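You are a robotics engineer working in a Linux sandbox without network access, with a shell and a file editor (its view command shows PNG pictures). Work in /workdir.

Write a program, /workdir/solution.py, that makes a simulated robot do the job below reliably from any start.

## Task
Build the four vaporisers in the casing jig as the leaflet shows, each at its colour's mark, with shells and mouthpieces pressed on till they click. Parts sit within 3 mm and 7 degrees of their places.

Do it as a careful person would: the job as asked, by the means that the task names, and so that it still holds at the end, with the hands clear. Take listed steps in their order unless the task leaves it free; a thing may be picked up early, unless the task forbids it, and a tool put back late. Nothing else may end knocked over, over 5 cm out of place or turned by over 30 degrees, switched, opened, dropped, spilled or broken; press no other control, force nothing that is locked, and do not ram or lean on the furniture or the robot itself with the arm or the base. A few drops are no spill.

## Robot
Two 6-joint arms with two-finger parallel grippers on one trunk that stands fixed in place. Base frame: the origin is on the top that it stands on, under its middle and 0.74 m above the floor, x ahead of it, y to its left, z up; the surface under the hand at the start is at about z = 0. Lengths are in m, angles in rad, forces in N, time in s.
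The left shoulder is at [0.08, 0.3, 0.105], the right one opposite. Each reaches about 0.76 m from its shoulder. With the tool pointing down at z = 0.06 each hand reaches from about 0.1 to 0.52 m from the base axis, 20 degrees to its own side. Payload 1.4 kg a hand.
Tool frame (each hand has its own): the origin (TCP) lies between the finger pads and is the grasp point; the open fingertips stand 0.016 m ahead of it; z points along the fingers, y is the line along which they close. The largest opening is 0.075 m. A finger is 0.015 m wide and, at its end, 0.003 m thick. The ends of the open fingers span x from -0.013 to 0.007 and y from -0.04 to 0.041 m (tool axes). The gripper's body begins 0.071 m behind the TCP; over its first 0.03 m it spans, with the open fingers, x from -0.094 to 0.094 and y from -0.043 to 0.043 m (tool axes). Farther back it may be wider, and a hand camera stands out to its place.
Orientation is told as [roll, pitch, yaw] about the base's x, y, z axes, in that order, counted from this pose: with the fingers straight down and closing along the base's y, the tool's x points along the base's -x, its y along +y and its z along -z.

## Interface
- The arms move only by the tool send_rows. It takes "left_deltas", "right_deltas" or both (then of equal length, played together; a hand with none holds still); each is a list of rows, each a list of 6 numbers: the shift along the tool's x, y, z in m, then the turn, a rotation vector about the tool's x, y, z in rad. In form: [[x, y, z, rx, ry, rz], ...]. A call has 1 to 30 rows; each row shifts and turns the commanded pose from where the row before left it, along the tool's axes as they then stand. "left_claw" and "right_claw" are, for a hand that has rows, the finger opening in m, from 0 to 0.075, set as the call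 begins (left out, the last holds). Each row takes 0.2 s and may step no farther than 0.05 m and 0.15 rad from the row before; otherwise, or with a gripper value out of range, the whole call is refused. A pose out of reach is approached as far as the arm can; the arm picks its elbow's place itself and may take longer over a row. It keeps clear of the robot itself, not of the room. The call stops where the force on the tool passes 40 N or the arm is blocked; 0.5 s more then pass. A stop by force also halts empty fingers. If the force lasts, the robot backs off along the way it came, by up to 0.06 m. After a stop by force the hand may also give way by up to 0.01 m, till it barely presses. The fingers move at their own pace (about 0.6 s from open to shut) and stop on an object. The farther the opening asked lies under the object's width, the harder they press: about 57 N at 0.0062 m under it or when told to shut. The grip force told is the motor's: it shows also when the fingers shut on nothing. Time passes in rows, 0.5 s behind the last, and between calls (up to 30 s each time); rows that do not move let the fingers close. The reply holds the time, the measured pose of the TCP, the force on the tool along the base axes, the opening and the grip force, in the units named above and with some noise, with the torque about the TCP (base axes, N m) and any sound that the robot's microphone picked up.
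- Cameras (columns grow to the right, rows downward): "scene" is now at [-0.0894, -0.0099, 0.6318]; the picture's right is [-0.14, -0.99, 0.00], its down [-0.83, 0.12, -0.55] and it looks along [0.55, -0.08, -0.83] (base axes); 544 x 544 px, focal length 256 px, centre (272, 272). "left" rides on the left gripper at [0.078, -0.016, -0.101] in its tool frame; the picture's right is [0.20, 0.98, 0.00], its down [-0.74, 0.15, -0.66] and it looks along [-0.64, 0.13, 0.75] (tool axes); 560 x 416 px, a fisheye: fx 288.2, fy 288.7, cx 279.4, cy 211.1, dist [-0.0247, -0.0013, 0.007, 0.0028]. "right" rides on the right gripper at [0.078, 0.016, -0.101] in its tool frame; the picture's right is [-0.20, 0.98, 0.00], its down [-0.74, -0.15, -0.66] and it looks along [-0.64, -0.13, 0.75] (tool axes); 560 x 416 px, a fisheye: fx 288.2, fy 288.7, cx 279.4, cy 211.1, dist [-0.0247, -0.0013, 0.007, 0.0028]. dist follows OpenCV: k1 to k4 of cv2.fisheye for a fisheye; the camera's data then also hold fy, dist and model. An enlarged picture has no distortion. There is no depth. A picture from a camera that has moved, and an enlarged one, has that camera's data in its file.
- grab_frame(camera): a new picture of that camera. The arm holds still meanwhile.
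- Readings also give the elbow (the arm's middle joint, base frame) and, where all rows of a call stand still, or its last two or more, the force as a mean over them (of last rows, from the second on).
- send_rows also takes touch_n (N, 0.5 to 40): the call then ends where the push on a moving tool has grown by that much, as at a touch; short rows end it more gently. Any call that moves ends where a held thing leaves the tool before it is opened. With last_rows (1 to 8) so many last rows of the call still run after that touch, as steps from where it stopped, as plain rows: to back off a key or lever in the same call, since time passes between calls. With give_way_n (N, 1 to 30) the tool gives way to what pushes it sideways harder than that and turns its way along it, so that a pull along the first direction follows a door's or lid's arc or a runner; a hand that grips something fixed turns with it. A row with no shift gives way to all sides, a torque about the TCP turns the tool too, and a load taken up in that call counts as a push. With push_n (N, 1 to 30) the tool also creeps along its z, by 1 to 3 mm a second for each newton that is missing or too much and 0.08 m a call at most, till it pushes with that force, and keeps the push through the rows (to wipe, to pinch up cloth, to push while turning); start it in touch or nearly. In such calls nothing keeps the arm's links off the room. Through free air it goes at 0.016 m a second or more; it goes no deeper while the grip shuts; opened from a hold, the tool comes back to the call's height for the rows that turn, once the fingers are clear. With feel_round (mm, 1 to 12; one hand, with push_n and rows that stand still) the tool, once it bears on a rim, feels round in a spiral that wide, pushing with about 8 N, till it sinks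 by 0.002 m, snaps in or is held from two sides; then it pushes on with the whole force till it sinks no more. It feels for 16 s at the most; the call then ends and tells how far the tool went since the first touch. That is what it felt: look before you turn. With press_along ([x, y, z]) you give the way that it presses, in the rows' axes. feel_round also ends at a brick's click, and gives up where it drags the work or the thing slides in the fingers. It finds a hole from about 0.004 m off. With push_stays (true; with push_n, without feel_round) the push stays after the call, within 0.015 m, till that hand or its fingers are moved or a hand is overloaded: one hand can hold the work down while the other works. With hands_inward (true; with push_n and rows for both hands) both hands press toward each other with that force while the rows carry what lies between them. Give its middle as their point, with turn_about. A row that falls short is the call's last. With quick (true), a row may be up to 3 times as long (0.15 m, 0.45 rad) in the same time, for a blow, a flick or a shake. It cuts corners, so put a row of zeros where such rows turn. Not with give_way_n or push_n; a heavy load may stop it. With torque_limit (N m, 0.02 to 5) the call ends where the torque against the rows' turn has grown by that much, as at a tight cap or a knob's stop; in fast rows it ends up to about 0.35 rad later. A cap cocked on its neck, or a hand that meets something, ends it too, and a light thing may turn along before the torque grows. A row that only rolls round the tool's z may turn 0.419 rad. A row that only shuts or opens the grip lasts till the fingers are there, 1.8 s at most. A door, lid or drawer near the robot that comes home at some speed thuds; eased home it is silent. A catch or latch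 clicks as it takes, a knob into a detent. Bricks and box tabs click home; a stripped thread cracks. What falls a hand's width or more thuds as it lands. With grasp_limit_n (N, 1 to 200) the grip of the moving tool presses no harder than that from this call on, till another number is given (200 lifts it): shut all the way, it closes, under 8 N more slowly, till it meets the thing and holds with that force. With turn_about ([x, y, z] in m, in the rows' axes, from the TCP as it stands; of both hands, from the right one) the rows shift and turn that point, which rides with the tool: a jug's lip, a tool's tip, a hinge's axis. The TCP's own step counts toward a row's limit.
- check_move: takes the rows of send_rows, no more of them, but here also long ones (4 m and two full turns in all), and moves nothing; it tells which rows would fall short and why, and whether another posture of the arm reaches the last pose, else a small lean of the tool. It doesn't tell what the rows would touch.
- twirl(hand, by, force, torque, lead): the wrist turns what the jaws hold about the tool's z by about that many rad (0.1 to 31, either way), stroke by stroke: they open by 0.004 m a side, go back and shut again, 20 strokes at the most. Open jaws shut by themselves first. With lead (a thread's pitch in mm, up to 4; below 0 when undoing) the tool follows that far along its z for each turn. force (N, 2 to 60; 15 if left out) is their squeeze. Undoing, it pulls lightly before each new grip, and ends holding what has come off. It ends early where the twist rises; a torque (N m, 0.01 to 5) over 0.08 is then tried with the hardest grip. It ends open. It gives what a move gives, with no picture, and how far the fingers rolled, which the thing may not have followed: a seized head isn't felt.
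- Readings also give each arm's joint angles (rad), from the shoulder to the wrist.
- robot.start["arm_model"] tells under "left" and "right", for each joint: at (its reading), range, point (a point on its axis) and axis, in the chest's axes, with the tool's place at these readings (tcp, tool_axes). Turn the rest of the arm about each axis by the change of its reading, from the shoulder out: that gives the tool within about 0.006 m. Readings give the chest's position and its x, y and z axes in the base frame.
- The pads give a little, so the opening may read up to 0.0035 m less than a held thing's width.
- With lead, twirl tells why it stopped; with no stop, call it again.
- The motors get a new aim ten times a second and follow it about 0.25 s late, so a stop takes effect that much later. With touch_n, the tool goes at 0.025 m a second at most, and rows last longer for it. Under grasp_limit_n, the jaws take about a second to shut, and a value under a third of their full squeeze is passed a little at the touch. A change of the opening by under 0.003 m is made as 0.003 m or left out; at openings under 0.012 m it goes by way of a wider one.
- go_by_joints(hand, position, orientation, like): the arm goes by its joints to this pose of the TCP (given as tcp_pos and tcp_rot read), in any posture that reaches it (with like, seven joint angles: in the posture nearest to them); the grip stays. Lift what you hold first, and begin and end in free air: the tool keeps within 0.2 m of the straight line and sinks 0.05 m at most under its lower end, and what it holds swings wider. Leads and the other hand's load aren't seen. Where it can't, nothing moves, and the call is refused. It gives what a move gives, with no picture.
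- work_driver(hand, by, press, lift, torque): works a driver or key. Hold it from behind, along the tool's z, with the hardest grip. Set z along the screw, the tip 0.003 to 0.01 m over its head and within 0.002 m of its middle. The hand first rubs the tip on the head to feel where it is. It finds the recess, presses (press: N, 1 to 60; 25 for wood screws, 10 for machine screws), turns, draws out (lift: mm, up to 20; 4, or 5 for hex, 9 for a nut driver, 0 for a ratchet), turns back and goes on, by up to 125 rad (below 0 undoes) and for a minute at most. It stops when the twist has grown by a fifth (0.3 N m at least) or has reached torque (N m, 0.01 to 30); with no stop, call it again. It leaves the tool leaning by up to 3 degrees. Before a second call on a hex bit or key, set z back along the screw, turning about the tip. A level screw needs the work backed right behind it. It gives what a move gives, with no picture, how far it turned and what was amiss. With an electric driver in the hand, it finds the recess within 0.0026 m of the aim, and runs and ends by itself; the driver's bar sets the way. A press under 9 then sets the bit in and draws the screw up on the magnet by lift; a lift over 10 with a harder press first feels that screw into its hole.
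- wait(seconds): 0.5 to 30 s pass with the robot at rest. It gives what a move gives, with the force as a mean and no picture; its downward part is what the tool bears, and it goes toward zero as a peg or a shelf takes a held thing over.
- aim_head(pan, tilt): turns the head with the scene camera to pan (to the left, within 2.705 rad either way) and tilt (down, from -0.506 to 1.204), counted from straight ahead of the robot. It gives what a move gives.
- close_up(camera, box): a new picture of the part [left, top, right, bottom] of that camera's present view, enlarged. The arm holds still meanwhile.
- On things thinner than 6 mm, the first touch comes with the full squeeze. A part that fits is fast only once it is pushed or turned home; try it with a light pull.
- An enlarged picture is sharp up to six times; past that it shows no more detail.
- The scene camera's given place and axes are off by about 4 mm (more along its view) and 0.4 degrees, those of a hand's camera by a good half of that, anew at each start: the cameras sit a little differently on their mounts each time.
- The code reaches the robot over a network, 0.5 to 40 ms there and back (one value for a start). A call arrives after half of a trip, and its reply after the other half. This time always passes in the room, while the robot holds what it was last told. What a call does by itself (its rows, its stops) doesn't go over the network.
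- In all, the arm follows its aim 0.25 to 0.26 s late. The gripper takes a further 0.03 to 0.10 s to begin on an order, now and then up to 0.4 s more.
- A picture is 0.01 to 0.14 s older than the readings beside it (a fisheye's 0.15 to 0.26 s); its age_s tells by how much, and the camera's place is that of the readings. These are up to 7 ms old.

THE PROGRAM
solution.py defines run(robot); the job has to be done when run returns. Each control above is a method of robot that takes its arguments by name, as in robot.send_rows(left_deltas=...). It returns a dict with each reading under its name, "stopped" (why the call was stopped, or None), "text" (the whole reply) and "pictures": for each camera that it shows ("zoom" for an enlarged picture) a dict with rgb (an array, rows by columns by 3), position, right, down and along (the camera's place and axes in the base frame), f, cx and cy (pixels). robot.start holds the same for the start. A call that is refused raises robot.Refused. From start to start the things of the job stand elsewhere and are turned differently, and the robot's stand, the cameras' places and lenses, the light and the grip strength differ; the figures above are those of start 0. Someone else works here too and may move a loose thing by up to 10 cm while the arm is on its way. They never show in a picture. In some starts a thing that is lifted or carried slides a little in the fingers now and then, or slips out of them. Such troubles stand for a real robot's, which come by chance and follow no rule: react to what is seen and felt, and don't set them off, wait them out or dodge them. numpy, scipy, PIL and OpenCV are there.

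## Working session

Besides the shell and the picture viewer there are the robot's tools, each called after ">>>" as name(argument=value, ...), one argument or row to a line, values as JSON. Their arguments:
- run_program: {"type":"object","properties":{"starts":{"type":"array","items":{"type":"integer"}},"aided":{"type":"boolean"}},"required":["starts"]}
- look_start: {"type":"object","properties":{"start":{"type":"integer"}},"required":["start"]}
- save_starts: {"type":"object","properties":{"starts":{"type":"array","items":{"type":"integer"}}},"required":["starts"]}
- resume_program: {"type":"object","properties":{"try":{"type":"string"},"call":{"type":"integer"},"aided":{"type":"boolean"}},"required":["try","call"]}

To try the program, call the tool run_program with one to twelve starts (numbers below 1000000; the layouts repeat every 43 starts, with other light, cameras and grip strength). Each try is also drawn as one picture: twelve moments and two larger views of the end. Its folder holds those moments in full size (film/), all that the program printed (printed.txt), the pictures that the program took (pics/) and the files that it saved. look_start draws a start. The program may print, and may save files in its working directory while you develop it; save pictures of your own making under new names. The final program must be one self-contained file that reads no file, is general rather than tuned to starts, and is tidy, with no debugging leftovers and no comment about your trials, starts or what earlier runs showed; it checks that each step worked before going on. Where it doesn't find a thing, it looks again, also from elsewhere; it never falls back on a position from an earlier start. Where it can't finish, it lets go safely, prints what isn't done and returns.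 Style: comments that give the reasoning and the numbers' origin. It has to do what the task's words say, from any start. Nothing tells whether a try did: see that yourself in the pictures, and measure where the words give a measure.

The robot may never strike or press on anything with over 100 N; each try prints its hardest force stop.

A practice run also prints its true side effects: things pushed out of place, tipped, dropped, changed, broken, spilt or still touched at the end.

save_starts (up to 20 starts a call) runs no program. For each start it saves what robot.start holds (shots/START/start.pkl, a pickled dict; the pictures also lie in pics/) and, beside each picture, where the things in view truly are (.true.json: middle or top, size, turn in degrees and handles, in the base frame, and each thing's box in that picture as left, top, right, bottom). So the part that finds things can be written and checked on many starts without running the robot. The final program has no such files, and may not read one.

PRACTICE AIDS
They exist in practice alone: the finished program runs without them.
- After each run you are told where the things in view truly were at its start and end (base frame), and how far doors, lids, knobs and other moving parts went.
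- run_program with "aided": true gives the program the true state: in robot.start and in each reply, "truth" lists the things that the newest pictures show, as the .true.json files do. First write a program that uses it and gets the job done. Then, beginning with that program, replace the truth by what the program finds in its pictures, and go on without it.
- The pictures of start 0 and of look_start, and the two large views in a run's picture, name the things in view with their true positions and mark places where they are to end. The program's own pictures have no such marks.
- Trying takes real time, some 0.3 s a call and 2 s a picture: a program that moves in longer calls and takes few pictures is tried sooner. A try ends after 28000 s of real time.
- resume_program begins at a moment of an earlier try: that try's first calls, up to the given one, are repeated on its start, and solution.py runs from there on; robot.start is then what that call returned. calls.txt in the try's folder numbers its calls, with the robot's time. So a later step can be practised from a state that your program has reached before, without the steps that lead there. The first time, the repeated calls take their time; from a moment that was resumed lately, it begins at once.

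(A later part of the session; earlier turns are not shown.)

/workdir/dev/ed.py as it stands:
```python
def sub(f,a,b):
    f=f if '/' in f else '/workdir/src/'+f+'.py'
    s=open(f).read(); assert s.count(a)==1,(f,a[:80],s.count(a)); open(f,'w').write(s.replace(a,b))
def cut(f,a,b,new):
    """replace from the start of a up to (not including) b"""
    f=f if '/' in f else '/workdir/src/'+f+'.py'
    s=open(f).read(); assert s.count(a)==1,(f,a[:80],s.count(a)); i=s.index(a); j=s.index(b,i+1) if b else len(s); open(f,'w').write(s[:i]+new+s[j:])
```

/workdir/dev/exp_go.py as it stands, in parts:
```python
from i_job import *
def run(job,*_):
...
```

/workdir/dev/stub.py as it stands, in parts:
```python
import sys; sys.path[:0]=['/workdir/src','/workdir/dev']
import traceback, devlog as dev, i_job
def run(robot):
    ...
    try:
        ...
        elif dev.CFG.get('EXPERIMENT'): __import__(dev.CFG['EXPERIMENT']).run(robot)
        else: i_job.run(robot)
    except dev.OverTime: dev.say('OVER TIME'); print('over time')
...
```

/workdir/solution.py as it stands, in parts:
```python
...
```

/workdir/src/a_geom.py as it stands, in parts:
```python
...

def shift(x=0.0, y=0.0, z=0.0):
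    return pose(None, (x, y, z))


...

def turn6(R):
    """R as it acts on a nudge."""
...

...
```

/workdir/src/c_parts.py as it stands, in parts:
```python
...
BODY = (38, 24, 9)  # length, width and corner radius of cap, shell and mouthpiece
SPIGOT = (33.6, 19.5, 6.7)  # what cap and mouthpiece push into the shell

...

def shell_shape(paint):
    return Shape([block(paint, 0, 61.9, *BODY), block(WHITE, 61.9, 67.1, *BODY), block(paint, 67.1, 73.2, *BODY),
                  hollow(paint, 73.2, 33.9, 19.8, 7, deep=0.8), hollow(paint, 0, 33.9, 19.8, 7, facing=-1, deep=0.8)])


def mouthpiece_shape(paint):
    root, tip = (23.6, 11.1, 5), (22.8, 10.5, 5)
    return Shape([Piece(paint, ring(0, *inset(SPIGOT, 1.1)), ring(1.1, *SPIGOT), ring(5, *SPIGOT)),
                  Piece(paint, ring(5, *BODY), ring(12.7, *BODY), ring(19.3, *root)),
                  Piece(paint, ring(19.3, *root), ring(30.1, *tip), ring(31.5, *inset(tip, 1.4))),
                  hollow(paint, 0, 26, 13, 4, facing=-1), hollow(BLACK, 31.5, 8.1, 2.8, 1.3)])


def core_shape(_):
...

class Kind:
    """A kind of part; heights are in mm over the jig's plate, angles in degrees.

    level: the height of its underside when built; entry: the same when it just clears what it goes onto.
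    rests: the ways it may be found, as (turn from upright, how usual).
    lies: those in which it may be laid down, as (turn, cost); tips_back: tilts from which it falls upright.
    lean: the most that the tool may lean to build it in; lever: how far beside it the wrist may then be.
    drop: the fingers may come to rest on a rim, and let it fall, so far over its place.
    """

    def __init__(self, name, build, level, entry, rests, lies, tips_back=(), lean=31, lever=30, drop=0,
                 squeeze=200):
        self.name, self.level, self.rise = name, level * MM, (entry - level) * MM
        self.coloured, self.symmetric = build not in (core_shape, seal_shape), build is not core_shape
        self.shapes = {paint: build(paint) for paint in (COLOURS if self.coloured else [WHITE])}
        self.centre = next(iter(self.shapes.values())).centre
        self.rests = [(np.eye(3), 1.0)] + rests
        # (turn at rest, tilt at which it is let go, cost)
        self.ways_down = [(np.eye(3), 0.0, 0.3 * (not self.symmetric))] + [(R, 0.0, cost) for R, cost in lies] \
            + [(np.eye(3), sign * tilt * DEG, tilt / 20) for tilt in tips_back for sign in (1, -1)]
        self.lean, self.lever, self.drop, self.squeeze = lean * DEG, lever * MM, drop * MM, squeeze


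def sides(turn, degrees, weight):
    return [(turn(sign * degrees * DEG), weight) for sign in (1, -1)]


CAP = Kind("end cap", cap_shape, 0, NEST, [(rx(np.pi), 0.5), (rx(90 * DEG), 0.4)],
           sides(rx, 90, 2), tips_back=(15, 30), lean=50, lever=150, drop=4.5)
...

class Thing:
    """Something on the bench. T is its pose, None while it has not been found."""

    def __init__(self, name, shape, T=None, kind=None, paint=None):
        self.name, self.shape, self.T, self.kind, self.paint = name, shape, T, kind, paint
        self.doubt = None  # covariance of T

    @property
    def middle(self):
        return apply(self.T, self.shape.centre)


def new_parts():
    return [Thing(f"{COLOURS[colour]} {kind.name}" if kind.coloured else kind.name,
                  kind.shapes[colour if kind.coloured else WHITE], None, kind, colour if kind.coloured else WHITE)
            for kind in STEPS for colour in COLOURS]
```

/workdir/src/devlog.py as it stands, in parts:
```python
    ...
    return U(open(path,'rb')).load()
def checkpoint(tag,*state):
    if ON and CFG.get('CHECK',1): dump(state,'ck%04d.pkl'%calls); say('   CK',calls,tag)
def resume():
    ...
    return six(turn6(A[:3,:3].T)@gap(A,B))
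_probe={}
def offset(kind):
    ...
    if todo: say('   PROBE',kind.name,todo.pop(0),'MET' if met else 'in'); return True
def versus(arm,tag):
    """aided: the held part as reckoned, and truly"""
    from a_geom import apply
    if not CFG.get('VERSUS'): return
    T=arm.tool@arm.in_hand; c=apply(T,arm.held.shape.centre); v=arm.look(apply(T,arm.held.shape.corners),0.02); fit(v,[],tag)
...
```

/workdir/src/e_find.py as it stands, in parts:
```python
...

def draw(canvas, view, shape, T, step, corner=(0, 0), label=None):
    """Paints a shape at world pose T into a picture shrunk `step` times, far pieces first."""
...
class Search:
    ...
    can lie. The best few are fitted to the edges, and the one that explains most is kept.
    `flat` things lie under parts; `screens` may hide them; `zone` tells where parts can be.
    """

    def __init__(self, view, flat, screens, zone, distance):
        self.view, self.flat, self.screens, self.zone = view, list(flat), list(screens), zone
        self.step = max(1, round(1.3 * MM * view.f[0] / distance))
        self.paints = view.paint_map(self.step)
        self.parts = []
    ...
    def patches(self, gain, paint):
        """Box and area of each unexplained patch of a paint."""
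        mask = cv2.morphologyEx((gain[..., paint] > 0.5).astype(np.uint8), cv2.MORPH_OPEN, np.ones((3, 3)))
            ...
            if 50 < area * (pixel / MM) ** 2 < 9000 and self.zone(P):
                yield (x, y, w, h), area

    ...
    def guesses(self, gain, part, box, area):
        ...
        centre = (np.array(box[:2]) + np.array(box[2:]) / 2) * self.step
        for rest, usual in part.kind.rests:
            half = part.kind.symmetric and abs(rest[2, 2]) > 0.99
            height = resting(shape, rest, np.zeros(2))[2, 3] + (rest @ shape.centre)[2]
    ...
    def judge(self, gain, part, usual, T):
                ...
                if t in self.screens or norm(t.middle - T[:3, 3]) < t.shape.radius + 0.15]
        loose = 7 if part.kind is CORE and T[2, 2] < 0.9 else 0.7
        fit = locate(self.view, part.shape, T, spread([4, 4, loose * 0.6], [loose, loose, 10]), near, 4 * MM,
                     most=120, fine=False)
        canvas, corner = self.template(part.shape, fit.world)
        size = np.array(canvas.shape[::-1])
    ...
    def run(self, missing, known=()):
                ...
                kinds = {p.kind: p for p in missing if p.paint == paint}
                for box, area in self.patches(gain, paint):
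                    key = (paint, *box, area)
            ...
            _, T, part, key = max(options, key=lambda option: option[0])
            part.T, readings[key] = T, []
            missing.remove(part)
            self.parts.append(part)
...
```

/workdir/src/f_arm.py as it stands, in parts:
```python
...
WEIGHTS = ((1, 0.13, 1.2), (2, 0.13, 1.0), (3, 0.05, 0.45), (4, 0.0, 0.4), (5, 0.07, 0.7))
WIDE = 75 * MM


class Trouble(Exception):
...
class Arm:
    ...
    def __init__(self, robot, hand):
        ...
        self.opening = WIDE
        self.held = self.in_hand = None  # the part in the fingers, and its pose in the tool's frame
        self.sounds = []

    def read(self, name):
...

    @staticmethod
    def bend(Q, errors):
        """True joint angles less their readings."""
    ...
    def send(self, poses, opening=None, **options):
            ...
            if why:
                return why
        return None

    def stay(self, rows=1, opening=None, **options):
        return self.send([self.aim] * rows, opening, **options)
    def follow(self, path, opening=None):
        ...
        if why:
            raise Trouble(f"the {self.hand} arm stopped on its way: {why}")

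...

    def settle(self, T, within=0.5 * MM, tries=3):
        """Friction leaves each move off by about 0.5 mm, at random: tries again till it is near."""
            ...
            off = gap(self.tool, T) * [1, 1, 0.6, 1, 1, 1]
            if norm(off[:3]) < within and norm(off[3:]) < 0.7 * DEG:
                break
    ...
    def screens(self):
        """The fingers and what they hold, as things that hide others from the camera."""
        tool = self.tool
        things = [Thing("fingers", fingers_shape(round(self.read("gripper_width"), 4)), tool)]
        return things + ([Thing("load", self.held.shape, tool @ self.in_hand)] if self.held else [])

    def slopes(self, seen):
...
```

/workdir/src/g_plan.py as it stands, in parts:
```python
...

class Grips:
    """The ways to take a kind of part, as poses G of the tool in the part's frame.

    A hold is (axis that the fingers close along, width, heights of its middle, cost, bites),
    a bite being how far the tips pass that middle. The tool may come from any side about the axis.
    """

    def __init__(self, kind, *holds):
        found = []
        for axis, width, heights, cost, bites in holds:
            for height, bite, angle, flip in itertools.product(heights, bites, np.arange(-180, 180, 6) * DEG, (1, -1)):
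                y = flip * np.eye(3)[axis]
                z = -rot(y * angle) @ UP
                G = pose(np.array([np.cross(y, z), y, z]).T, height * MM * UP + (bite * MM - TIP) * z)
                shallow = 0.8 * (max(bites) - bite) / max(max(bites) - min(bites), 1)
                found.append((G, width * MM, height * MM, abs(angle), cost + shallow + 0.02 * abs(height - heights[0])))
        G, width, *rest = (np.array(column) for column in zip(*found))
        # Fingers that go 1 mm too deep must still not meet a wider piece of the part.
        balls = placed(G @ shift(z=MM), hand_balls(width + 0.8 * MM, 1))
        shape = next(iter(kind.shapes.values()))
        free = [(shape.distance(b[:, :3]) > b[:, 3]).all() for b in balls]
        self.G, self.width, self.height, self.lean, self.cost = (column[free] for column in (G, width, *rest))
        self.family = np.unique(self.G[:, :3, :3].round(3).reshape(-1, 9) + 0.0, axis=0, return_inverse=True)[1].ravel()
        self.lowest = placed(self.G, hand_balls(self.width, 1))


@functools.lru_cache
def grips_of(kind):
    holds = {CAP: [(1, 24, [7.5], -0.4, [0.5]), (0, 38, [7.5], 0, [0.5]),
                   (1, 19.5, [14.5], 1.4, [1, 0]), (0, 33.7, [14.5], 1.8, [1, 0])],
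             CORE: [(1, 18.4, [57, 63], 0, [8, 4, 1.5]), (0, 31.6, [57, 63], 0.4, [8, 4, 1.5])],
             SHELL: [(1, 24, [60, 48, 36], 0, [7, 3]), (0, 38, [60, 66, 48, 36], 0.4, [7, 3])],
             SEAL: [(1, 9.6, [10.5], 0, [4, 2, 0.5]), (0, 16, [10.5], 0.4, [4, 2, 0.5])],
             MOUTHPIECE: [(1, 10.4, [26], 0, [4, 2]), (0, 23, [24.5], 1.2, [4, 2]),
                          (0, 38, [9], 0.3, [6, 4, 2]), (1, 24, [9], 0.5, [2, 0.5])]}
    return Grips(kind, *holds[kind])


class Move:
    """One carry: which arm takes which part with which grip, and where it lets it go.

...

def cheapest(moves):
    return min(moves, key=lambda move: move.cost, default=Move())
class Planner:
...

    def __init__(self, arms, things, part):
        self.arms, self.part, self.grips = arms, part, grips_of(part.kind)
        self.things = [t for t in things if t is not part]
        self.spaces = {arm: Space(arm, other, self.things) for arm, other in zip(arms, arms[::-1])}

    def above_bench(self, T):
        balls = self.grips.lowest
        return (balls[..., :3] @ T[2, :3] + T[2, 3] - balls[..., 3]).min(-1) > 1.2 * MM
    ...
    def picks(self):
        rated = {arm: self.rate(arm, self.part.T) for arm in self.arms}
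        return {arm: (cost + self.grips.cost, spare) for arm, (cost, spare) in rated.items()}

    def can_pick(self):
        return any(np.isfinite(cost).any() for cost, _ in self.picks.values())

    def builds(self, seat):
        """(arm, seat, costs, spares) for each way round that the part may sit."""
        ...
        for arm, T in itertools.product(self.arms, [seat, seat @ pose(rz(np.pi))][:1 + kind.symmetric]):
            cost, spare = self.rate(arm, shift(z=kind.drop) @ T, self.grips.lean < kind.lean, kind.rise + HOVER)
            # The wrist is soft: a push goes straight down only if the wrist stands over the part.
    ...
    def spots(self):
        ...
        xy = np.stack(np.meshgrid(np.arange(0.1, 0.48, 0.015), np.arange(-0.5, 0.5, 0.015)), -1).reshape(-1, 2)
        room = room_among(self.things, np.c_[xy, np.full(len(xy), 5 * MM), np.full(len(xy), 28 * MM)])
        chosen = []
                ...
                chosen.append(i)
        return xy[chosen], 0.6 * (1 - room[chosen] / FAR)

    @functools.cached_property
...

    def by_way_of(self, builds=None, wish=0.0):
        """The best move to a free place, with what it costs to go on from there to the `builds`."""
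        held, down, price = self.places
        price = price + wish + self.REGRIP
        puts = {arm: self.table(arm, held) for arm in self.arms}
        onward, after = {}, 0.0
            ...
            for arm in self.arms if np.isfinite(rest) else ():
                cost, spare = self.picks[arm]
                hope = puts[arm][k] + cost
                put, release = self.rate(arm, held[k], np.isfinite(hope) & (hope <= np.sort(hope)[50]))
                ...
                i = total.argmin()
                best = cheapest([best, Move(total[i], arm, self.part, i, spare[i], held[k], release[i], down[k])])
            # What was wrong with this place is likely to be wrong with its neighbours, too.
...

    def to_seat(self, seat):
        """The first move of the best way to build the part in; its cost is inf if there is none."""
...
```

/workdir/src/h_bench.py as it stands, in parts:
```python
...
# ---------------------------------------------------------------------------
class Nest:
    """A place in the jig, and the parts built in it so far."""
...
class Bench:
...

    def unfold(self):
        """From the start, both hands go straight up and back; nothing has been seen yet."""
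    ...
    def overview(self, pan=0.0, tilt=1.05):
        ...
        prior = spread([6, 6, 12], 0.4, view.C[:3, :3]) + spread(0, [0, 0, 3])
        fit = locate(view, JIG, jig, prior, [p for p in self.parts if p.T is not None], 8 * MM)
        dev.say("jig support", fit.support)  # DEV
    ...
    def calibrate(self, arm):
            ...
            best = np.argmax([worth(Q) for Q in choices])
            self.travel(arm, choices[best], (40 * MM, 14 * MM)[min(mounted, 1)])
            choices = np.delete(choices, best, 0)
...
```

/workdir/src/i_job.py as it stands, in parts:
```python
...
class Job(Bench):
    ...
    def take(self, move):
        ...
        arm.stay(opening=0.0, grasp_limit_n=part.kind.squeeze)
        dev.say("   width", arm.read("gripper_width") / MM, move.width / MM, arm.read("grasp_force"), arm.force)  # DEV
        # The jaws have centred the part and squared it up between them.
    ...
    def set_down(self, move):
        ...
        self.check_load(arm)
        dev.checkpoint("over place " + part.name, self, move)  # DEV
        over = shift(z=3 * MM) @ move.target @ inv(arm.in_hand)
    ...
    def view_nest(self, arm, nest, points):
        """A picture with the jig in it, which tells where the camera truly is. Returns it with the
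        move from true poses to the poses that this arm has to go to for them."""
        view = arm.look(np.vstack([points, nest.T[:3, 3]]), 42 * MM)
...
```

```bash
cd /workdir && python3 - <<'E'
import sys; sys.path.insert(0,'dev')
from ed import *
# ---- parts
cut('c_parts','def shell_shape','def mouthpiece_shape','''def shell_shape(paint):
    return Shape([block(paint, 0, 61.9, *BODY), block(WHITE, 61.9, 67.1, *BODY), block(paint, 67.1, 73.2, *BODY),
                  hollow(paint, 73.2, *BORE, deep=0.8), hollow(paint, 0, *BORE, facing=-1, deep=0.8)])


@functools.lru_cache
def open_shell(paint):
    """The shell as a tube, through whose mouth the seal can be seen."""
    rings = [ring(z, *outline)[np.arange(28) % 7 % 2 == 0] for z in (0, 73.2) for outline in (BODY, BORE)]
    return Shape([Piece(paint, *(r[[k - 1, k]] for r in rings), rough=True) for k in range(16)], spacing=1)


''')
sub('c_parts','SPIGOT = (33.6, 19.5, 6.7)','BORE = (33.9, 19.8, 7)  # the shell\'s inside\nSPIGOT = (33.6, 19.5, 6.7)')
cut('c_parts','class Kind:','def sides','''class Kind:
    """A kind of part; heights are in mm, angles in degrees.

    level: the height of its underside over the jig's plate when it is built in.
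    rise: how far over that it clears what it goes onto; lips: the heights at which it can catch on an edge.
    rests: the ways it may be found, as (turn from upright, how usual).
    lies: those in which it may be laid down, as (turn, cost); tips_back: tilts from which it falls upright.
    lean: the most that the tool may lean to build it in; lever: how far beside it the wrist may then be.
    drop: it may be let fall from so far over its place. squeeze: the grip, in N.
    """

    def __init__(self, name, build, level, rise, lips, rests, lies, tips_back=(), lean=31, lever=30, drop=0,
                 squeeze=200, clicks=False):
        self.name, self.level, self.rise, self.lips = name, level * MM, rise * MM, np.array(lips) * MM
        self.coloured, self.symmetric = build not in (core_shape, seal_shape), build is not core_shape
        self.shapes = {paint: build(paint) for paint in (COLOURS if self.coloured else [WHITE])}
        self.centre = next(iter(self.shapes.values())).centre
        self.rests = [(np.eye(3), 1.0)] + rests
        # (turn at rest, tilt at which it is let go, cost)
        self.ways_down = [(np.eye(3), 0.0, 0.3 * (not self.symmetric))] + [(R, 0.0, cost) for R, cost in lies] \\
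            + [(np.eye(3), sign * tilt * DEG, tilt / 20) for tilt in tips_back for sign in (1, -1)]
        self.lean, self.lever, self.drop = lean * DEG, lever * MM, drop * MM
        self.squeeze, self.clicks = squeeze, clicks


''')
cut('c_parts','CAP = Kind','STEPS =','''CAP = Kind("end cap", cap_shape, 0, NEST, [NEST], [(rx(np.pi), 0.5), (rx(90 * DEG), 0.4)],
           sides(rx, 90, 2), tips_back=(15, 30), lean=50, lever=150, drop=4.5)
CORE = Kind("core", core_shape, 3, 14.4, [14.4], sides(rx, 86, 1) + sides(rx, 69, 0.9) + sides(ry, 86, 0.8)
            + sides(ry, 67, 0.9), sides(rx, 86, 0), lean=60, lever=100)
SHELL = Kind("shell", shell_shape, 10, 73, [63.5, 7.4], [(rx(90 * DEG), 1), (ry(90 * DEG), 0.5), (rx(np.pi), 0.6)],
             sides(rx, 90, 0), clicks=True)
SEAL = Kind("top seal", seal_shape, 73.5, 9.7, [9.7], [(rx(np.pi), 0.4), (rx(110 * DEG), 0.5)],
            sides(rx, 110, 2), tips_back=(15, 30), lever=150, drop=4.5, squeeze=10)
MOUTHPIECE = Kind("mouthpiece", mouthpiece_shape, 78.2, 8.9, [5], [(rx(111 * DEG), 1), (rx(np.pi), 0.4)],
                  sides(rx, 111, 0), tips_back=(12, 24), clicks=True)
''')
cut('c_parts','class Thing:',None,'''class Thing:
    """Something on the bench, at pose T."""

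    def __init__(self, name, shape, T):
        self.name, self.shape, self.T = name, shape, T

    @property
    def middle(self):
        return apply(self.T, self.shape.centre)


class Part(Thing):
    """A part of the job. T is None while it is not known where it is."""

    def __init__(self, kind, colour):
        self.kind, self.paint = kind, colour if kind.coloured else WHITE
        super().__init__(f"{COLOURS[colour]} {kind.name}" if kind.coloured else kind.name, kind.shapes[self.paint], None)
        self.doubt = None  # the covariance of T
        self.last_seen = None  # where it was when it was lost
        self.failed = []  # the (arm, grip) pairs that went wrong
        self.clicked = False

    def lose(self, where=None):
        self.last_seen, self.T = self.middle if where is None else where, None


def new_parts():
    return [Part(kind, colour) for kind in STEPS for colour in COLOURS]
''')
E
cat > /tmp/t2.py <<'E'
import sys; sys.path[:0]=['/workdir/dev','/workdir/src']
from obs import *
from viz import *
def blue(view,shape,T,others):
    P=apply(T,shape.pieces[1].corners); uv=view.project(P); m=0.25*np.ptp(uv,axis=0).max()
    g=np.stack(np.meshgrid(*np.linspace(uv.min(0)-m,uv.max(0)+m,50).T),-1); rays=view.rays(g.reshape(-1,2))
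    d,piece=shape.hit(T,rays); drawn=np.isfinite(d)&(shape.paints[piece]==BLUE)
    whole=np.isfinite(Shape([shape.pieces[1]]).hit(T,rays)[0]).sum()
    free=view.inside(g.reshape(-1,2))
    for o,To in others: free&=~(o.hit(To,rays)[0]<np.minimum(d,norm(P.mean(0))))
    seen=paints_of(view.sample(g)).reshape(-1,9)[:,BLUE]
    return -(np.abs(seen-drawn)*free).sum()/whole
for f,tag,view,fits in tagged([11,14],r'core\|(core|held|built)'):
    F=fits[-1]; v,S,g,prior,oth,slack=F.args
    A=Fit(v,S,g,prior,oth,slack); B=Fit(v,S,g@pose(rz(np.pi)),prior,oth,slack)
    print(f,tag,'sharp %.2f %.2f'%(A.sharpness,B.sharpness),'blue %.2f %.2f'%(blue(v,S,A.T,oth),blue(v,S,B.T,oth)))
E
export OMP_NUM_THREADS=1 OPENBLAS_NUM_THREADS=1; python3 /tmp/t2.py
```

```text
011_start0/fits/026.pkl core sharp 0.71 0.68 blue -0.04 -0.35
011_start0/fits/027.pkl held sharp 0.66 0.57 blue -0.05 -0.37
011_start0/fits/032.pkl built sharp 0.56 0.55 blue -0.02 -0.20
011_start10/fits/028.pkl core sharp 0.73 0.56 blue -0.05 -0.43
011_start10/fits/029.pkl held sharp 0.66 0.51 blue -0.05 -0.46
011_start10/fits/038.pkl built sharp 0.72 0.63 blue -0.03 -0.24
011_start11/fits/026.pkl core sharp 0.72 0.63 blue -0.03 -0.41
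011_start11/fits/027.pkl held sharp 0.65 0.52 blue -0.04 -0.44
011_start11/fits/033.pkl built sharp 0.67 0.64 blue -0.02 -0.24
011_start2/fits/027.pkl core sharp 0.71 0.54 blue -0.04 -0.36
011_start2/fits/028.pkl held sharp 0.64 0.44 blue -0.05 -0.40
011_start2/fits/034.pkl built sharp 0.44 0.40 blue -0.61 -0.62
014_start0/fits/024.pkl core sharp 0.69 0.61 blue -0.08 -0.41
014_start0/fits/025.pkl core sharp 0.73 0.63 blue -0.06 -0.39
014_start0/fits/026.pkl held sharp 0.65 0.58 blue -0.05 -0.43
014_start0/fits/035.pkl built sharp 0.51 0.42 blue -0.03 -0.25
014_start10/fits/025.pkl core sharp 0.73 0.57 blue -0.04 -0.40
014_start10/fits/026.pkl held sharp 0.64 0.49 blue -0.06 -0.44
014_start10/fits/034.pkl built sharp 0.67 0.59 blue -0.03 -0.23
014_start11/fits/026.pkl core sharp 0.70 0.54 blue -0.07 -0.46
014_start11/fits/027.pkl held sharp 0.63 0.49 blue -0.26 -0.70
014_start11/fits/035.pkl built sharp 0.46 0.38 blue -0.03 -0.23
```

```bash
cd /workdir && python3 - <<'E'
import sys; sys.path.insert(0,'dev')
from ed import *
# ---- finding
sub('e_find','''def draw(canvas''','''def in_sight(lens, C, P, things):
    """Which points a camera at pose C has in its picture, with none of the things before them."""
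    back = inv(C)
    P = apply(back, P)
    rays, depth = unit(P), np.linalg.norm(P, axis=1)
    seen = lens.inside(lens.project(P), 4) & (P[:, 2] > 0.03)
    for thing in things:
        near = np.flatnonzero(seen & (np.linalg.norm(np.cross(rays, apply(back, thing.middle)), axis=1) < thing.shape.radius))
        if len(near):
            seen[near] = thing.shape.hit(back @ thing.T, rays[near])[0] > depth[near] - 2 * MM
    return seen


def facing(view, core, fit, others):
    """How well a fit has the core's battery on the right side. Turned by half, a core has much the
    same outline, but its blue is then wrong over 0.2 to 0.45 of the battery's area."""
    back, battery = inv(view.C), Shape([p for p in core.shape.pieces if p.paint == BLUE])
    P = apply(fit.T, battery.corners)
    uv = view.project(P)
    margin = 0.25 * np.ptp(uv, axis=0).max()
    grid = np.stack(np.meshgrid(*np.linspace(uv.min(0) - margin, uv.max(0) + margin, 50).T), -1)
    rays, free = view.rays(grid.reshape(-1, 2)), view.inside(grid).ravel()
    depth, piece = core.shape.hit(fit.T, rays)
    drawn = np.isfinite(depth) & (core.shape.paints[piece] == BLUE)
    for other in others:
        behind = np.inf if BLUE in other.shape.paints else norm(P.mean(0))
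        free &= other.shape.hit(back @ other.T, rays)[0] >= np.minimum(depth, behind)
    wrong = np.abs(paints_of(view.sample(grid))[..., BLUE].ravel() - drawn)[free].sum()
    return 0.5 * fit.sharpness - wrong / max(np.isfinite(battery.hit(fit.T, rays)[0]).sum(), 1)


def draw(canvas''')
sub('e_find','''zone` tells where parts can be.
    """

    def __init__(self, view, flat, screens, zone, distance):
        self.view, self.flat, self.screens, self.zone = view, list(flat), list(screens), zone
''','''zone` tells where parts can be.
    With `askew`, parts may also lean on something, as they do after a fall.
    """

    def __init__(self, view, flat, screens, zone, distance, askew=False):
        self.view, self.flat, self.screens, self.zone, self.askew = view, list(flat), list(screens), zone, askew
''')
sub('e_find','''        """Box and area of each unexplained patch of a paint."""''','''        """Box, area and place of each unexplained patch of a paint."""''')
sub('e_find','yield (x, y, w, h), area','yield (x, y, w, h), area, P')
sub('e_find','''        for rest, usual in part.kind.rests:
            half''','''        leans = [rx(0)] + [turn(a * DEG) for turn in (rx, ry) for a in (22, -22) if self.askew and part.kind is not CORE]
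        for lean, (rest, usual) in itertools.product(leans, part.kind.rests):
            rest = lean @ rest
            half''')
sub('e_find','''        loose = 7 if part.kind is CORE and T[2, 2] < 0.9 else 0.7
        fit = locate(self.view, part.shape, T, spread([4, 4, loose * 0.6], [loose, loose, 10]), near, 4 * MM,
                     most=120, fine=False)
''','''        loose = 10 if self.askew else 7 if part.kind is CORE and T[2, 2] < 0.9 else 0.7
        prior = spread([4, 4, loose * 0.6], [loose, loose, 10])
        if self.askew:  # it may lie on top of something, and so be nearer than it was thought
            sight = np.r_[unit(T[:3, 3] - self.view.C[:3, 3]) * 8 * MM, 0, 0, 0]
            prior += np.outer(sight, sight)
        fit = locate(self.view, part.shape, T, prior, near, 4 * MM, most=120, fine=False)
''')
sub('e_find','for box, area in self.patches(gain, paint):','for box, area, _ in self.patches(gain, paint):')
sub('e_find','''            part.T, readings[key] = T, []
''','''            loose = self.askew or (part.kind is CORE and T[2, 2] < 0.9)
            part.T, part.doubt = T, spread([2.5, 2.5, 3], 4) if loose else spread([2.5, 2.5, 0.7], [1, 1, 5])
            readings[key] = []
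''')
# ---- arm
sub('f_arm','''        self.held = self.in_hand = None  # the part in the fingers, and its pose in the tool's frame
        self.sounds = []
''','''        self.held = self.load = None  # the part in the fingers, and its shape as they squeeze it
        self.gripped = self.in_hand = None  # its pose in the tool's frame, as it was gripped and as last seen
        self.sounds, self.calibrated = [], False
''')
sub('f_arm','''            if why:
                return why
        return None
''','''            if self.held and ("left the tool" in text or self.read("gripper_width") < EMPTY):
                part, self.held = self.held, None
                part.lose(apply(self.tool @ self.in_hand, part.shape.centre))
                raise Trouble(f"the {part.name} slipped out of the {self.hand} hand")
            if why:
                return why
        return None
''')
sub('f_arm','''WIDE = 75 * MM
''','''WIDE = 75 * MM
EMPTY = 3 * MM  # the thinnest thing held, a squeezed seal, keeps the jaws 6 mm apart
''')
sub('f_arm','''    @staticmethod
    def bend(''','''    @property
    def carried(self):
        """The pose of the held part."""
        return self.tool @ self.in_hand

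    @staticmethod
    def bend(''')
sub('f_arm','''        tool = self.tool
        things = [Thing("fingers", fingers_shape(round(self.read("gripper_width"), 4)), tool)]
        return things + ([Thing("load", self.held.shape, tool @ self.in_hand)] if self.held else [])
''','''        things = [Thing("fingers", fingers_shape(round(self.read("gripper_width"), 4)), self.tool)]
        return things + ([Thing("load", self.load, self.carried)] if self.held else [])
''')
sub('f_arm','def carried(self):','def carried(self):')
# ---- planning
cut('g_plan','class Grips:','def cheapest','''class Grips:
    """Ways to hold a part: poses G of the tool in the part's frame, the widths between the jaws,
    the heights in the part that they close on, and what each costs."""

    def __init__(self, G, width, height, cost):
        self.G, self.width, self.height, self.cost = G, width, height, cost
        self.lean = np.arccos(np.clip(-G[:, 2, 2], -1, 1))
        self.family = np.unique(G[:, :3, :3].round(3).reshape(-1, 9) + 0.0, axis=0, return_inverse=True)[1].ravel()
        self.balls = placed(G, hand_balls(width, 1))

    def plus(self, G, width):
        """These and, last, a grip that a hand has now but that cannot be taken anew."""
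        return Grips(np.r_[self.G, [G]], np.r_[self.width, width], np.r_[self.height, 0], np.r_[self.cost, np.inf])


@functools.lru_cache
def grips_of(kind):
    """A hold is (axis that the fingers close along, width, heights of its middle, cost, bites),
    a bite being how far the tips pass that middle. The tool may come from any side about the axis."""
    holds = {CAP: [(1, 24, [7.5], -0.4, [0.5]), (0, 38, [7.5], 0, [0.5]),
                   (1, 19.5, [14.5], 1.4, [1, 0]), (0, 33.7, [14.5], 1.8, [1, 0])],
             CORE: [(1, 18.4, [57, 63], 0, [8, 4, 1.5]), (0, 31.6, [57, 63], 0.4, [8, 4, 1.5])],
             SHELL: [(1, 24, [60, 48, 36], 0, [7, 3]), (0, 38, [60, 66, 48, 36], 0.4, [7, 3])],
             SEAL: [(1, 9.6, [10.5], 0, [4, 2, 0.5]), (0, 16, [10.5], 0.4, [4, 2, 0.5])],
             MOUTHPIECE: [(1, 10.4, [26], 0, [4, 2]), (0, 23, [24.5], 1.2, [4, 2]),
                          (0, 38, [9], 0.3, [6, 4, 2]), (1, 24, [9], 0.5, [2, 0.5])]}
    found, shape = [], next(iter(kind.shapes.values()))
    for axis, width, heights, cost, bites in holds[kind]:
        for height, bite, angle, flip in itertools.product(heights, bites, np.arange(-180, 180, 6) * DEG, (1, -1)):
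            y = flip * np.eye(3)[axis]
            z = -rot(y * angle) @ UP
            G = pose(np.array([np.cross(y, z), y, z]).T, height * MM * UP + (bite * MM - TIP) * z)
            # Fingers that go 1 mm too deep must still not meet a wider piece of the part.
            balls = placed(G @ shift(z=MM), hand_balls((width + 0.8) * MM, 1))
            if (shape.distance(balls[:, :3]) > balls[:, 3]).all():
                shallow = 0.8 * (max(bites) - bite) / max(max(bites) - min(bites), 1)
                found.append((G, width * MM, height * MM, cost + shallow + 0.02 * abs(height - heights[0])))
    return Grips(*(np.array(column) for column in zip(*found)))


class Move:
    """One carry: which arm takes the part with which grip, and in which pose it lets it go.

    `rest` is the pose that the part then settles in on the bench, None if it is built in.
    """

    def __init__(self, cost=np.inf, planner=None, arm=None, grip=0, target=None, release=0.0, rest=None):
        self.cost, self.arm, self.target, self.rest = cost, arm, target, rest
        if planner:
            self.part, grips = planner.part, planner.grips
            self.G, self.width, self.height = grips.G[grip], grips.width[grip], grips.height[grip]
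            self.opening, self.release = self.width + 2 * planner.picks[arm][1][grip], self.width + 2 * release


''')
sub('g_plan','''    def __init__(self, arms, things, part):
        self.arms, self.part, self.grips = arms, part, grips_of(part.kind)
        self.things = [t for t in things if t is not part]
''','''    def __init__(self, arms, things, part, zone, width=0.0):
        """`width` is that of the grip, where a hand already holds the part."""
        self.arms, self.part, self.zone, self.grips = arms, part, zone, grips_of(part.kind)
        self.holder = next((arm for arm in arms if arm.held is part), None)
        if self.holder:
            self.grips = self.grips.plus(inv(self.holder.in_hand), width)
        self.things = [t for t in things if t is not part]
''')
sub('g_plan','balls = self.grips.lowest','balls = self.grips.balls')
cut('g_plan','''        rated = {arm: self.rate(arm, self.part.T)''','''    def can_pick''','''        """For each arm, the cost of each grip on the part as it is, and the spare opening for it."""
        picks, G = {}, self.grips.G
        for arm in self.arms:
            if self.holder:
                picks[arm] = np.where(np.isinf(self.grips.cost) & (arm is self.holder), 0, np.inf), np.zeros(len(G))
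                continue
            cost, spare = self.rate(arm, self.part.T)
            for failed in (grip for hand, grip in self.part.failed if hand is arm):
                cost += 1.5 * ramp((G[:, :3, :3] * failed[:3, :3]).sum((1, 2)), 2.6, 3)  # like it within 37 degrees
            picks[arm] = cost + self.grips.cost, spare
        return picks

''')
cut('g_plan','    def builds(self, seat):','            cost, spare = self.rate(arm, shift(z=kind.drop)','''    def builds(self, seats):
        """(arm, seat, costs, spares) for each arm and each way round that the part may sit."""
        kind, builds = self.part.kind, []
        for arm, T in itertools.product(self.arms, seats):
''')
sub('g_plan','''        room = room_among(self.things, np.c_[xy''','''        xy = xy[[self.zone((x, y, 0), 40 * MM) for x, y in xy]]
        room = room_among(self.things, np.c_[xy''')
sub('g_plan','''        return xy[chosen], 0.6 * (1 - room[chosen] / FAR)
''','''        # Short carries are the safer ones.
        way = sum(np.linalg.norm(xy[chosen] - t.middle[:2], axis=1) for t in (self.part, self.jig))
        return xy[chosen], 0.6 * (1 - room[chosen] / FAR) + 0.7 * (way - norm((self.part.middle - self.jig.middle)[:2]))
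''')
sub('g_plan','''        self.spaces = {arm: Space(arm, other, self.things)''','''        self.jig = next(t for t in things if t.shape is JIG)
        self.spaces = {arm: Space(arm, other, self.things)''')
sub('g_plan','''    def by_way_of(self, builds=None, wish=0.0):
        """The best move to a free place, with what it costs to go on from there to the `builds`."""
        held, down, price = self.places
        price = price + wish + self.REGRIP
''','''    def by_way_of(self, builds=None, away_from=()):
        """The best move to a free place, with what it costs to go on from there to the `builds`."""
        held, down, price = self.places
        price = price + self.REGRIP + sum(6 * ramp(-np.linalg.norm((down[:, :3, 3] - P)[:, :2], axis=1), -0.17, -0.1)
                                          for P in away_from)
''')
sub('g_plan','''                cost, spare = self.picks[arm]
                hope''','''                cost = self.picks[arm][0]
                hope''')
sub('g_plan','Move(total[i], arm, self.part, i, spare[i], held[k], release[i], down[k])','Move(total[i], self, arm, i, held[k], release[i], down[k])')
cut('g_plan','    def to_seat(self, seat):',None,'''    def straight_in(self, builds):
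        """The best move that builds the part in with one grip."""
        moves = []
        for arm, T, cost, release in builds:
            total = self.picks[arm][0] + cost
            i = total.argmin()
            moves.append(Move(total[i], self, arm, i, T, release[i]))
        return cheapest(moves)

    def to_seat(self, seats):
        """The first move of the best way to build the part in; its cost is inf if there is none."""
        if not self.can_pick():
            return Move()
        builds = self.builds(seats)
        move = self.straight_in(builds)
        if move.cost > self.REGRIP + 1 and any(np.isfinite(cost).any() for _, _, cost, _ in builds):
            return cheapest([move, self.by_way_of(builds)])
        return move

    def aside(self, seats, away_from=()):
        """The best move to a free place; if it can be, one from which the part can be built in later."""
        if not self.can_pick():
            return Move()
        move = self.by_way_of(self.builds(seats), away_from)
        return move if np.isfinite(move.cost) else self.by_way_of(None, away_from)
''')
E
grep -n "def zone" -A4 src/h_bench.py
```

```text
130:    def zone(self, P):
131-        """Whether a part of this job can be at P: between lid and wall, and not behind the leaflet."""
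132-        x, y, _ = apply(inv(self.jig.T), P)
133-        return -0.37 < x < 0.52 and y < (0.225 if abs(x) < 0.21 else 0.4) and P[0] > -0.08
134-
```

```bash
cd /workdir && python3 - <<'E'
import sys; sys.path.insert(0,'dev')
from ed import *
sub('a_geom','''def shift(x''','''HALF_TURN = pose(rz(np.pi))


def shift(x''')
sub('a_geom','''def turn6(R):''','''def within(A, B, point, distance, degrees):
    """Whether two poses of a thing agree, at a point of it."""
    d = gap(A @ shift(*point), B @ shift(*point))
    return norm(d[:3]) < distance and norm(d[3:]) < degrees * DEG


def turn6(R):''')
sub('f_arm','def settle(self, T, within=0.5 * MM, tries=3):','def settle(self, T, near=0.5 * MM, tries=3):')
sub('f_arm','if norm(off[:3]) < within and','if norm(off[:3]) < near and')
cut('h_bench','class Nest:','    def unfold(self):','''HIGH = 95 * MM  # over a core that was not seen, even one that stands on the jig


class Nest:
    """A place in the jig, and the parts built in it so far."""

    def __init__(self, jig, k, colour):
        self.T, self.colour, self.parts = jig.T @ shift((k - 1.5) * PITCH * MM, 0, PLATE * MM), colour, []
        self.doubtful, self.troubles = False, 0

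    @property
    def kind(self):
        """What goes in next; None when it is complete."""
        return STEPS[len(self.parts)] if len(self.parts) < len(STEPS) else None

    def takes(self, part):
        return part.kind is self.kind and part.paint in (self.colour, WHITE)

    def seats(self, kind):
        """The ways round that a part may sit, over the cap as that lies."""
        T = self.under(self.parts[0].T if self.parts else self.T, self.T) @ shift(z=kind.level)
        return [T, T @ HALF_TURN][:1 + kind.symmetric]

    def under(self, T, like):
        """The upright pose on the plate under pose T, the same way round as pose `like`."""
        M = inv(self.T) @ T
        yaw = wrap(np.arctan2(M[1, 0], M[0, 0]), np.pi) + np.pi * (like[:3, 0] @ self.T[:3, 0] < 0)
        return self.T @ pose(rz(yaw), (*M[:2, 3], 0))

    def begun(self, part, T):
        """The seat of a part that, at pose T, is already on its way there and needs only a push."""
        if self.takes(part) and part.kind.clicks:
            for seat in self.seats(part.kind):
                height = np.clip(T[2, 3] - seat[2, 3], 0, part.kind.lips[0] - 2 * MM)
                if within(shift(z=height) @ seat, T, (0, 0, 0), 4 * MM, 7):
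                    return seat
        return None


class Bench:
    def __init__(self, robot):
        self.robot, self.rng = robot, np.random.default_rng(0)
        self.arms = [Arm(robot, hand) for hand in ("left", "right")]
        self.parts, self.nests = new_parts(), []
        self.jig, self.furniture = None, []
        self.base = [Thing("pole", POLE_FOOT, shift(5 * MM))] + [
            Thing("plate", ARM_PLATE, shift(*arm.read_foot[:2, 3])) for arm in self.arms]
        self.out = None  # the arm that is not parked
        self.misread = []  # what the scene camera took for a part, and a hand's camera did not

    def things(self, without=None):
        """All that stands on the bench."""
        held = [arm.held for arm in self.arms]
        return [t for t in self.base + self.furniture + self.parts
                if t.T is not None and t is not without and t not in held]

    def near(self, point, without=None):
        return [t for t in self.things(without) if t.shape.radius < 0.2 and norm(t.middle - point) < t.shape.radius + 0.12]

    def loose(self):
        """The parts that are not built in, and whose places are known."""
        built = [part for nest in self.nests for part in nest.parts]
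        return [part for part in self.parts if part.T is not None and part not in built]

    def missing(self):
        return [part for part in self.parts if part.T is None]

    def space(self, arm, floor=0.0):
        return Space(arm, self.arms[arm is self.arms[0]], self.things(), floor)

    # -- Getting about ----------------------------------------------------------

    def travel(self, arm, Q, opening=None, floor=0.0):
        """Takes an arm to a posture through free air, after parking the other."""
        if self.out not in (None, arm):
            self.park()
        self.out = arm
        load = (arm.load, arm.in_hand) if arm.held else None
        width = arm.read("gripper_width") if opening is None else max(opening, arm.opening)
        space = self.space(arm, floor)
        try:
            path = space.route(arm.posture, Q, width, load, self.rng)
        except Trouble:
            if space.room(arm.posture, width, load) < 5 * MM:  # hemmed in: straight up is the way out
                arm.line(shift(z=40 * MM) @ arm.tool @ shift(z=-15 * MM), step=8 * MM, rest=1)
            raise
        if load:  # DEV
            dev.say("   carry", len(path), "rows, top %.0f" % (link_frames(arm.foot, path)[-1][:, 2, 3].max() / MM))  # DEV
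        arm.follow(path, opening)

    def go(self, arm, T, opening=None):
        Q = joints_for(arm.foot, T)
        if np.isnan(Q).any():
            raise Trouble(f"the {arm.hand} arm is too short")
        self.travel(arm, Q, opening)

    def park(self):
        if self.out:
            self.travel(self.out, PARKED)
            self.out = None

''')
sub('h_bench','''        fit = locate(view, JIG, jig, prior, [p for p in self.parts if p.T is not None], 8 * MM)''','''        fit = locate(view, JIG, jig, prior, [part for part in self.parts if part.T is not None], 8 * MM)''')
cut('h_bench','    def zone(self, P):',None,'''    def zone(self, P, margin=0.0):
        """Whether a part of this job can be at P: between lid and wall, and not behind the leaflet."""
        x, y, _ = apply(inv(self.jig.T), P)
        return (-0.37 + margin < x < 0.52 - margin and y + margin < (0.225 if abs(x) < 0.21 + margin else 0.4)
                and P[0] > -0.08 + margin)

    def robot_screens(self):
        """The robot as it hides the bench from a camera."""
        screens = [self.base[0]]
        for arm in self.arms:
            screens.append(Thing("foot", ARM_FOOT, shift(*arm.read_foot[:2, 3])))
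            screens.append(Thing("upper arm", UPPER_ARM, link_frames(arm.foot, arm.posture)[1]))
        return screens

    def gone(self, view, screens, part):
        """Whether a view shows that a part is not where it was thought."""
        others = self.near(part.middle, part) + screens
        corners = apply(part.T, part.shape.corners)
        if in_sight(view, view.C, corners[corners[:, 2] > part.middle[2]], others).mean() < 0.7:
            return False
        fit = locate(view, part.shape, part.T, spread(2.5, 2), others, 6 * MM, most=120, fine=False)
        if fit.support < 0.6:  # DEV
            dev.say("   doubt", part.name, "%.2f" % fit.support, fit.count, dev.six(gap(part.T, fit.world)))  # DEV
        return fit.support < 0.45 or not within(part.T, fit.world, part.shape.centre, 7 * MM, 12)

    def search(self, view, screens, distance, parts, askew=False):
        """Seeks missing parts in a view. Returns the places of the paint that is still unexplained."""
        search = Search(view, self.furniture[:3] + self.base[1:], screens, self.zone, distance, askew)
        for part in search.run(parts, [part for part in self.parts if part.T is not None]):
            part.clicked = False
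            dev.say("found", part.name, (part.middle * 1e3).round(), "tilt", round(np.arccos(part.T[2, 2]) / DEG), "askew" * askew)  # DEV
        gain = search.gains()
        return [P for paint in {part.paint for part in parts if part.T is None} for _, _, P in search.patches(gain, paint)]

    def survey(self):
        """Checks the whole bench with the scene camera. Returns the view and what hides things in it."""
        self.park()
        views = (self.overview(*aim) for aim in ((0, 1.05), (-0.3, 0.95), (0.3, 0.95)))
        view = next((view for view in views if view is not None), None)
        if view is None:
            raise Trouble("the jig is not to be seen")
        self.furnish(view)
        screens = self.robot_screens()
        for part in [part for part in self.loose() if self.gone(view, screens, part)]:
            part.lose()
        for nest in self.nests:
            nest.doubtful |= any(self.gone(view, screens, part) for part in nest.parts[-2:] if part.kind is not SEAL
                                 and (part.kind is not CORE or part is nest.parts[-1]))
        return view, screens

    # -- The hand cameras -------------------------------------------------------

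    def calibrate(self, arm):
        """Shows the arm the jig from the postures that teach it most."""
        space = self.space(arm, HIGH)
        choices = np.vstack([space.vantages(self.jig.T[:3, 3], (0.22, far), self.rng)[:40] for far in (0.29, 0.4)])
        good, mounted = 0, 0

        def worth(Q):
            read = arm.as_read(Q)
            slopes = arm.slopes(lambda errors: inv(arm.camera(errors, read)) @ self.jig.T)
            far = norm(arm.camera(None, read)[:3, 3] - self.jig.T[:3, 3]) / 0.25
            return (np.linalg.slogdet(slopes @ arm.doubt @ slopes.T + arm.REST * far ** 2)[1] - 12 * np.log(far)
                    - 2 * norm((Q - arm.posture) * Space.REACH))

        for _ in range(min(10, len(choices))):
            best = np.argmax([worth(Q) for Q in choices])
            self.travel(arm, choices[best], (40 * MM, 14 * MM)[min(mounted, 1)], HIGH)
            choices = np.delete(choices, best, 0)
            if mounted < 2:
                mounted += arm.learn_mount()
            view = arm.look(apply(self.jig.T, JIG.corners) if good else None, 20 * MM)
            before = arm.camera()  # DEV
            fit = arm.find(view, JIG, self.jig.T, np.zeros((6, 6)), self.things(self.jig), trust=0.55)
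            dev.fit(view, fit, "calibrate")  # DEV
            dev.say("   surprise %.1f" % fit.surprise, dev.six(gap(before, arm.camera())), "left", dev.six(gap(self.jig.T, fit.world)))  # DEV
            good += fit.support > 0.55 and fit.surprise < 5
            if good == 5:
                break
        dev.say(arm.hand, dev.six(arm.errors[:6]), arm.errors[6:16] / DEG, dev.six(arm.errors[16:]))  # DEV
        if good < 3:
            raise Trouble(f"the {arm.hand} hand's camera does not find the jig")
        arm.calibrated = True

    def go_and_see(self, point, distances, points, weights, things, floor=0.0):
        """Takes a hand's camera to where it sees most of the weighted points past the things.
        Returns that arm, or None if neither has a view of the point."""
        options = []
        for arm in self.arms:
            for Q in self.space(arm, floor).vantages(point, distances, self.rng)[:16]:
                tool = link_frames(arm.foot, Q)[-1]
                seen = in_sight(arm.lens, tool @ arm.mount, points, things + [Thing("fingers", fingers_shape(NARROW), tool)])
                options.append((weights[seen].sum() * (1 if arm is self.out else 0.9), arm, Q))
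        if not options:
            return None
        _, arm, Q = max(options, key=lambda option: option[0])
        self.travel(arm, Q, NARROW, floor)
        return arm

    def scout(self, view, screens, patches, looks):
        """Seeks the missing parts with the hands' cameras: where the scene camera's view has
        unexplained paint, where they were last seen, and where that view could not see."""
        cells = np.array([(x, y, 25 * MM) for x in np.arange(-0.06, 0.62, 0.02) for y in np.arange(-0.7, 0.7, 0.02)
                          if self.zone((x, y, 0)) and np.hypot(x - 0.06, abs(y) - 0.3) < 0.65])
        cells = cells[room_among(self.things() + screens, np.c_[cells, np.zeros(len(cells))]) > 0]
        cells[room_among(self.furniture[:2], np.c_[cells, np.zeros(len(cells))]) > 20 * MM, 2] = 10 * MM

        def around(P, radius):
            return np.exp(-0.5 * (np.linalg.norm((cells - P)[:, :2], axis=1) / radius) ** 2)

        weights = np.where(in_sight(view, view.C, cells, self.things() + screens), 0.05, 1.0)
        for part in self.missing():
            if part.last_seen is not None:
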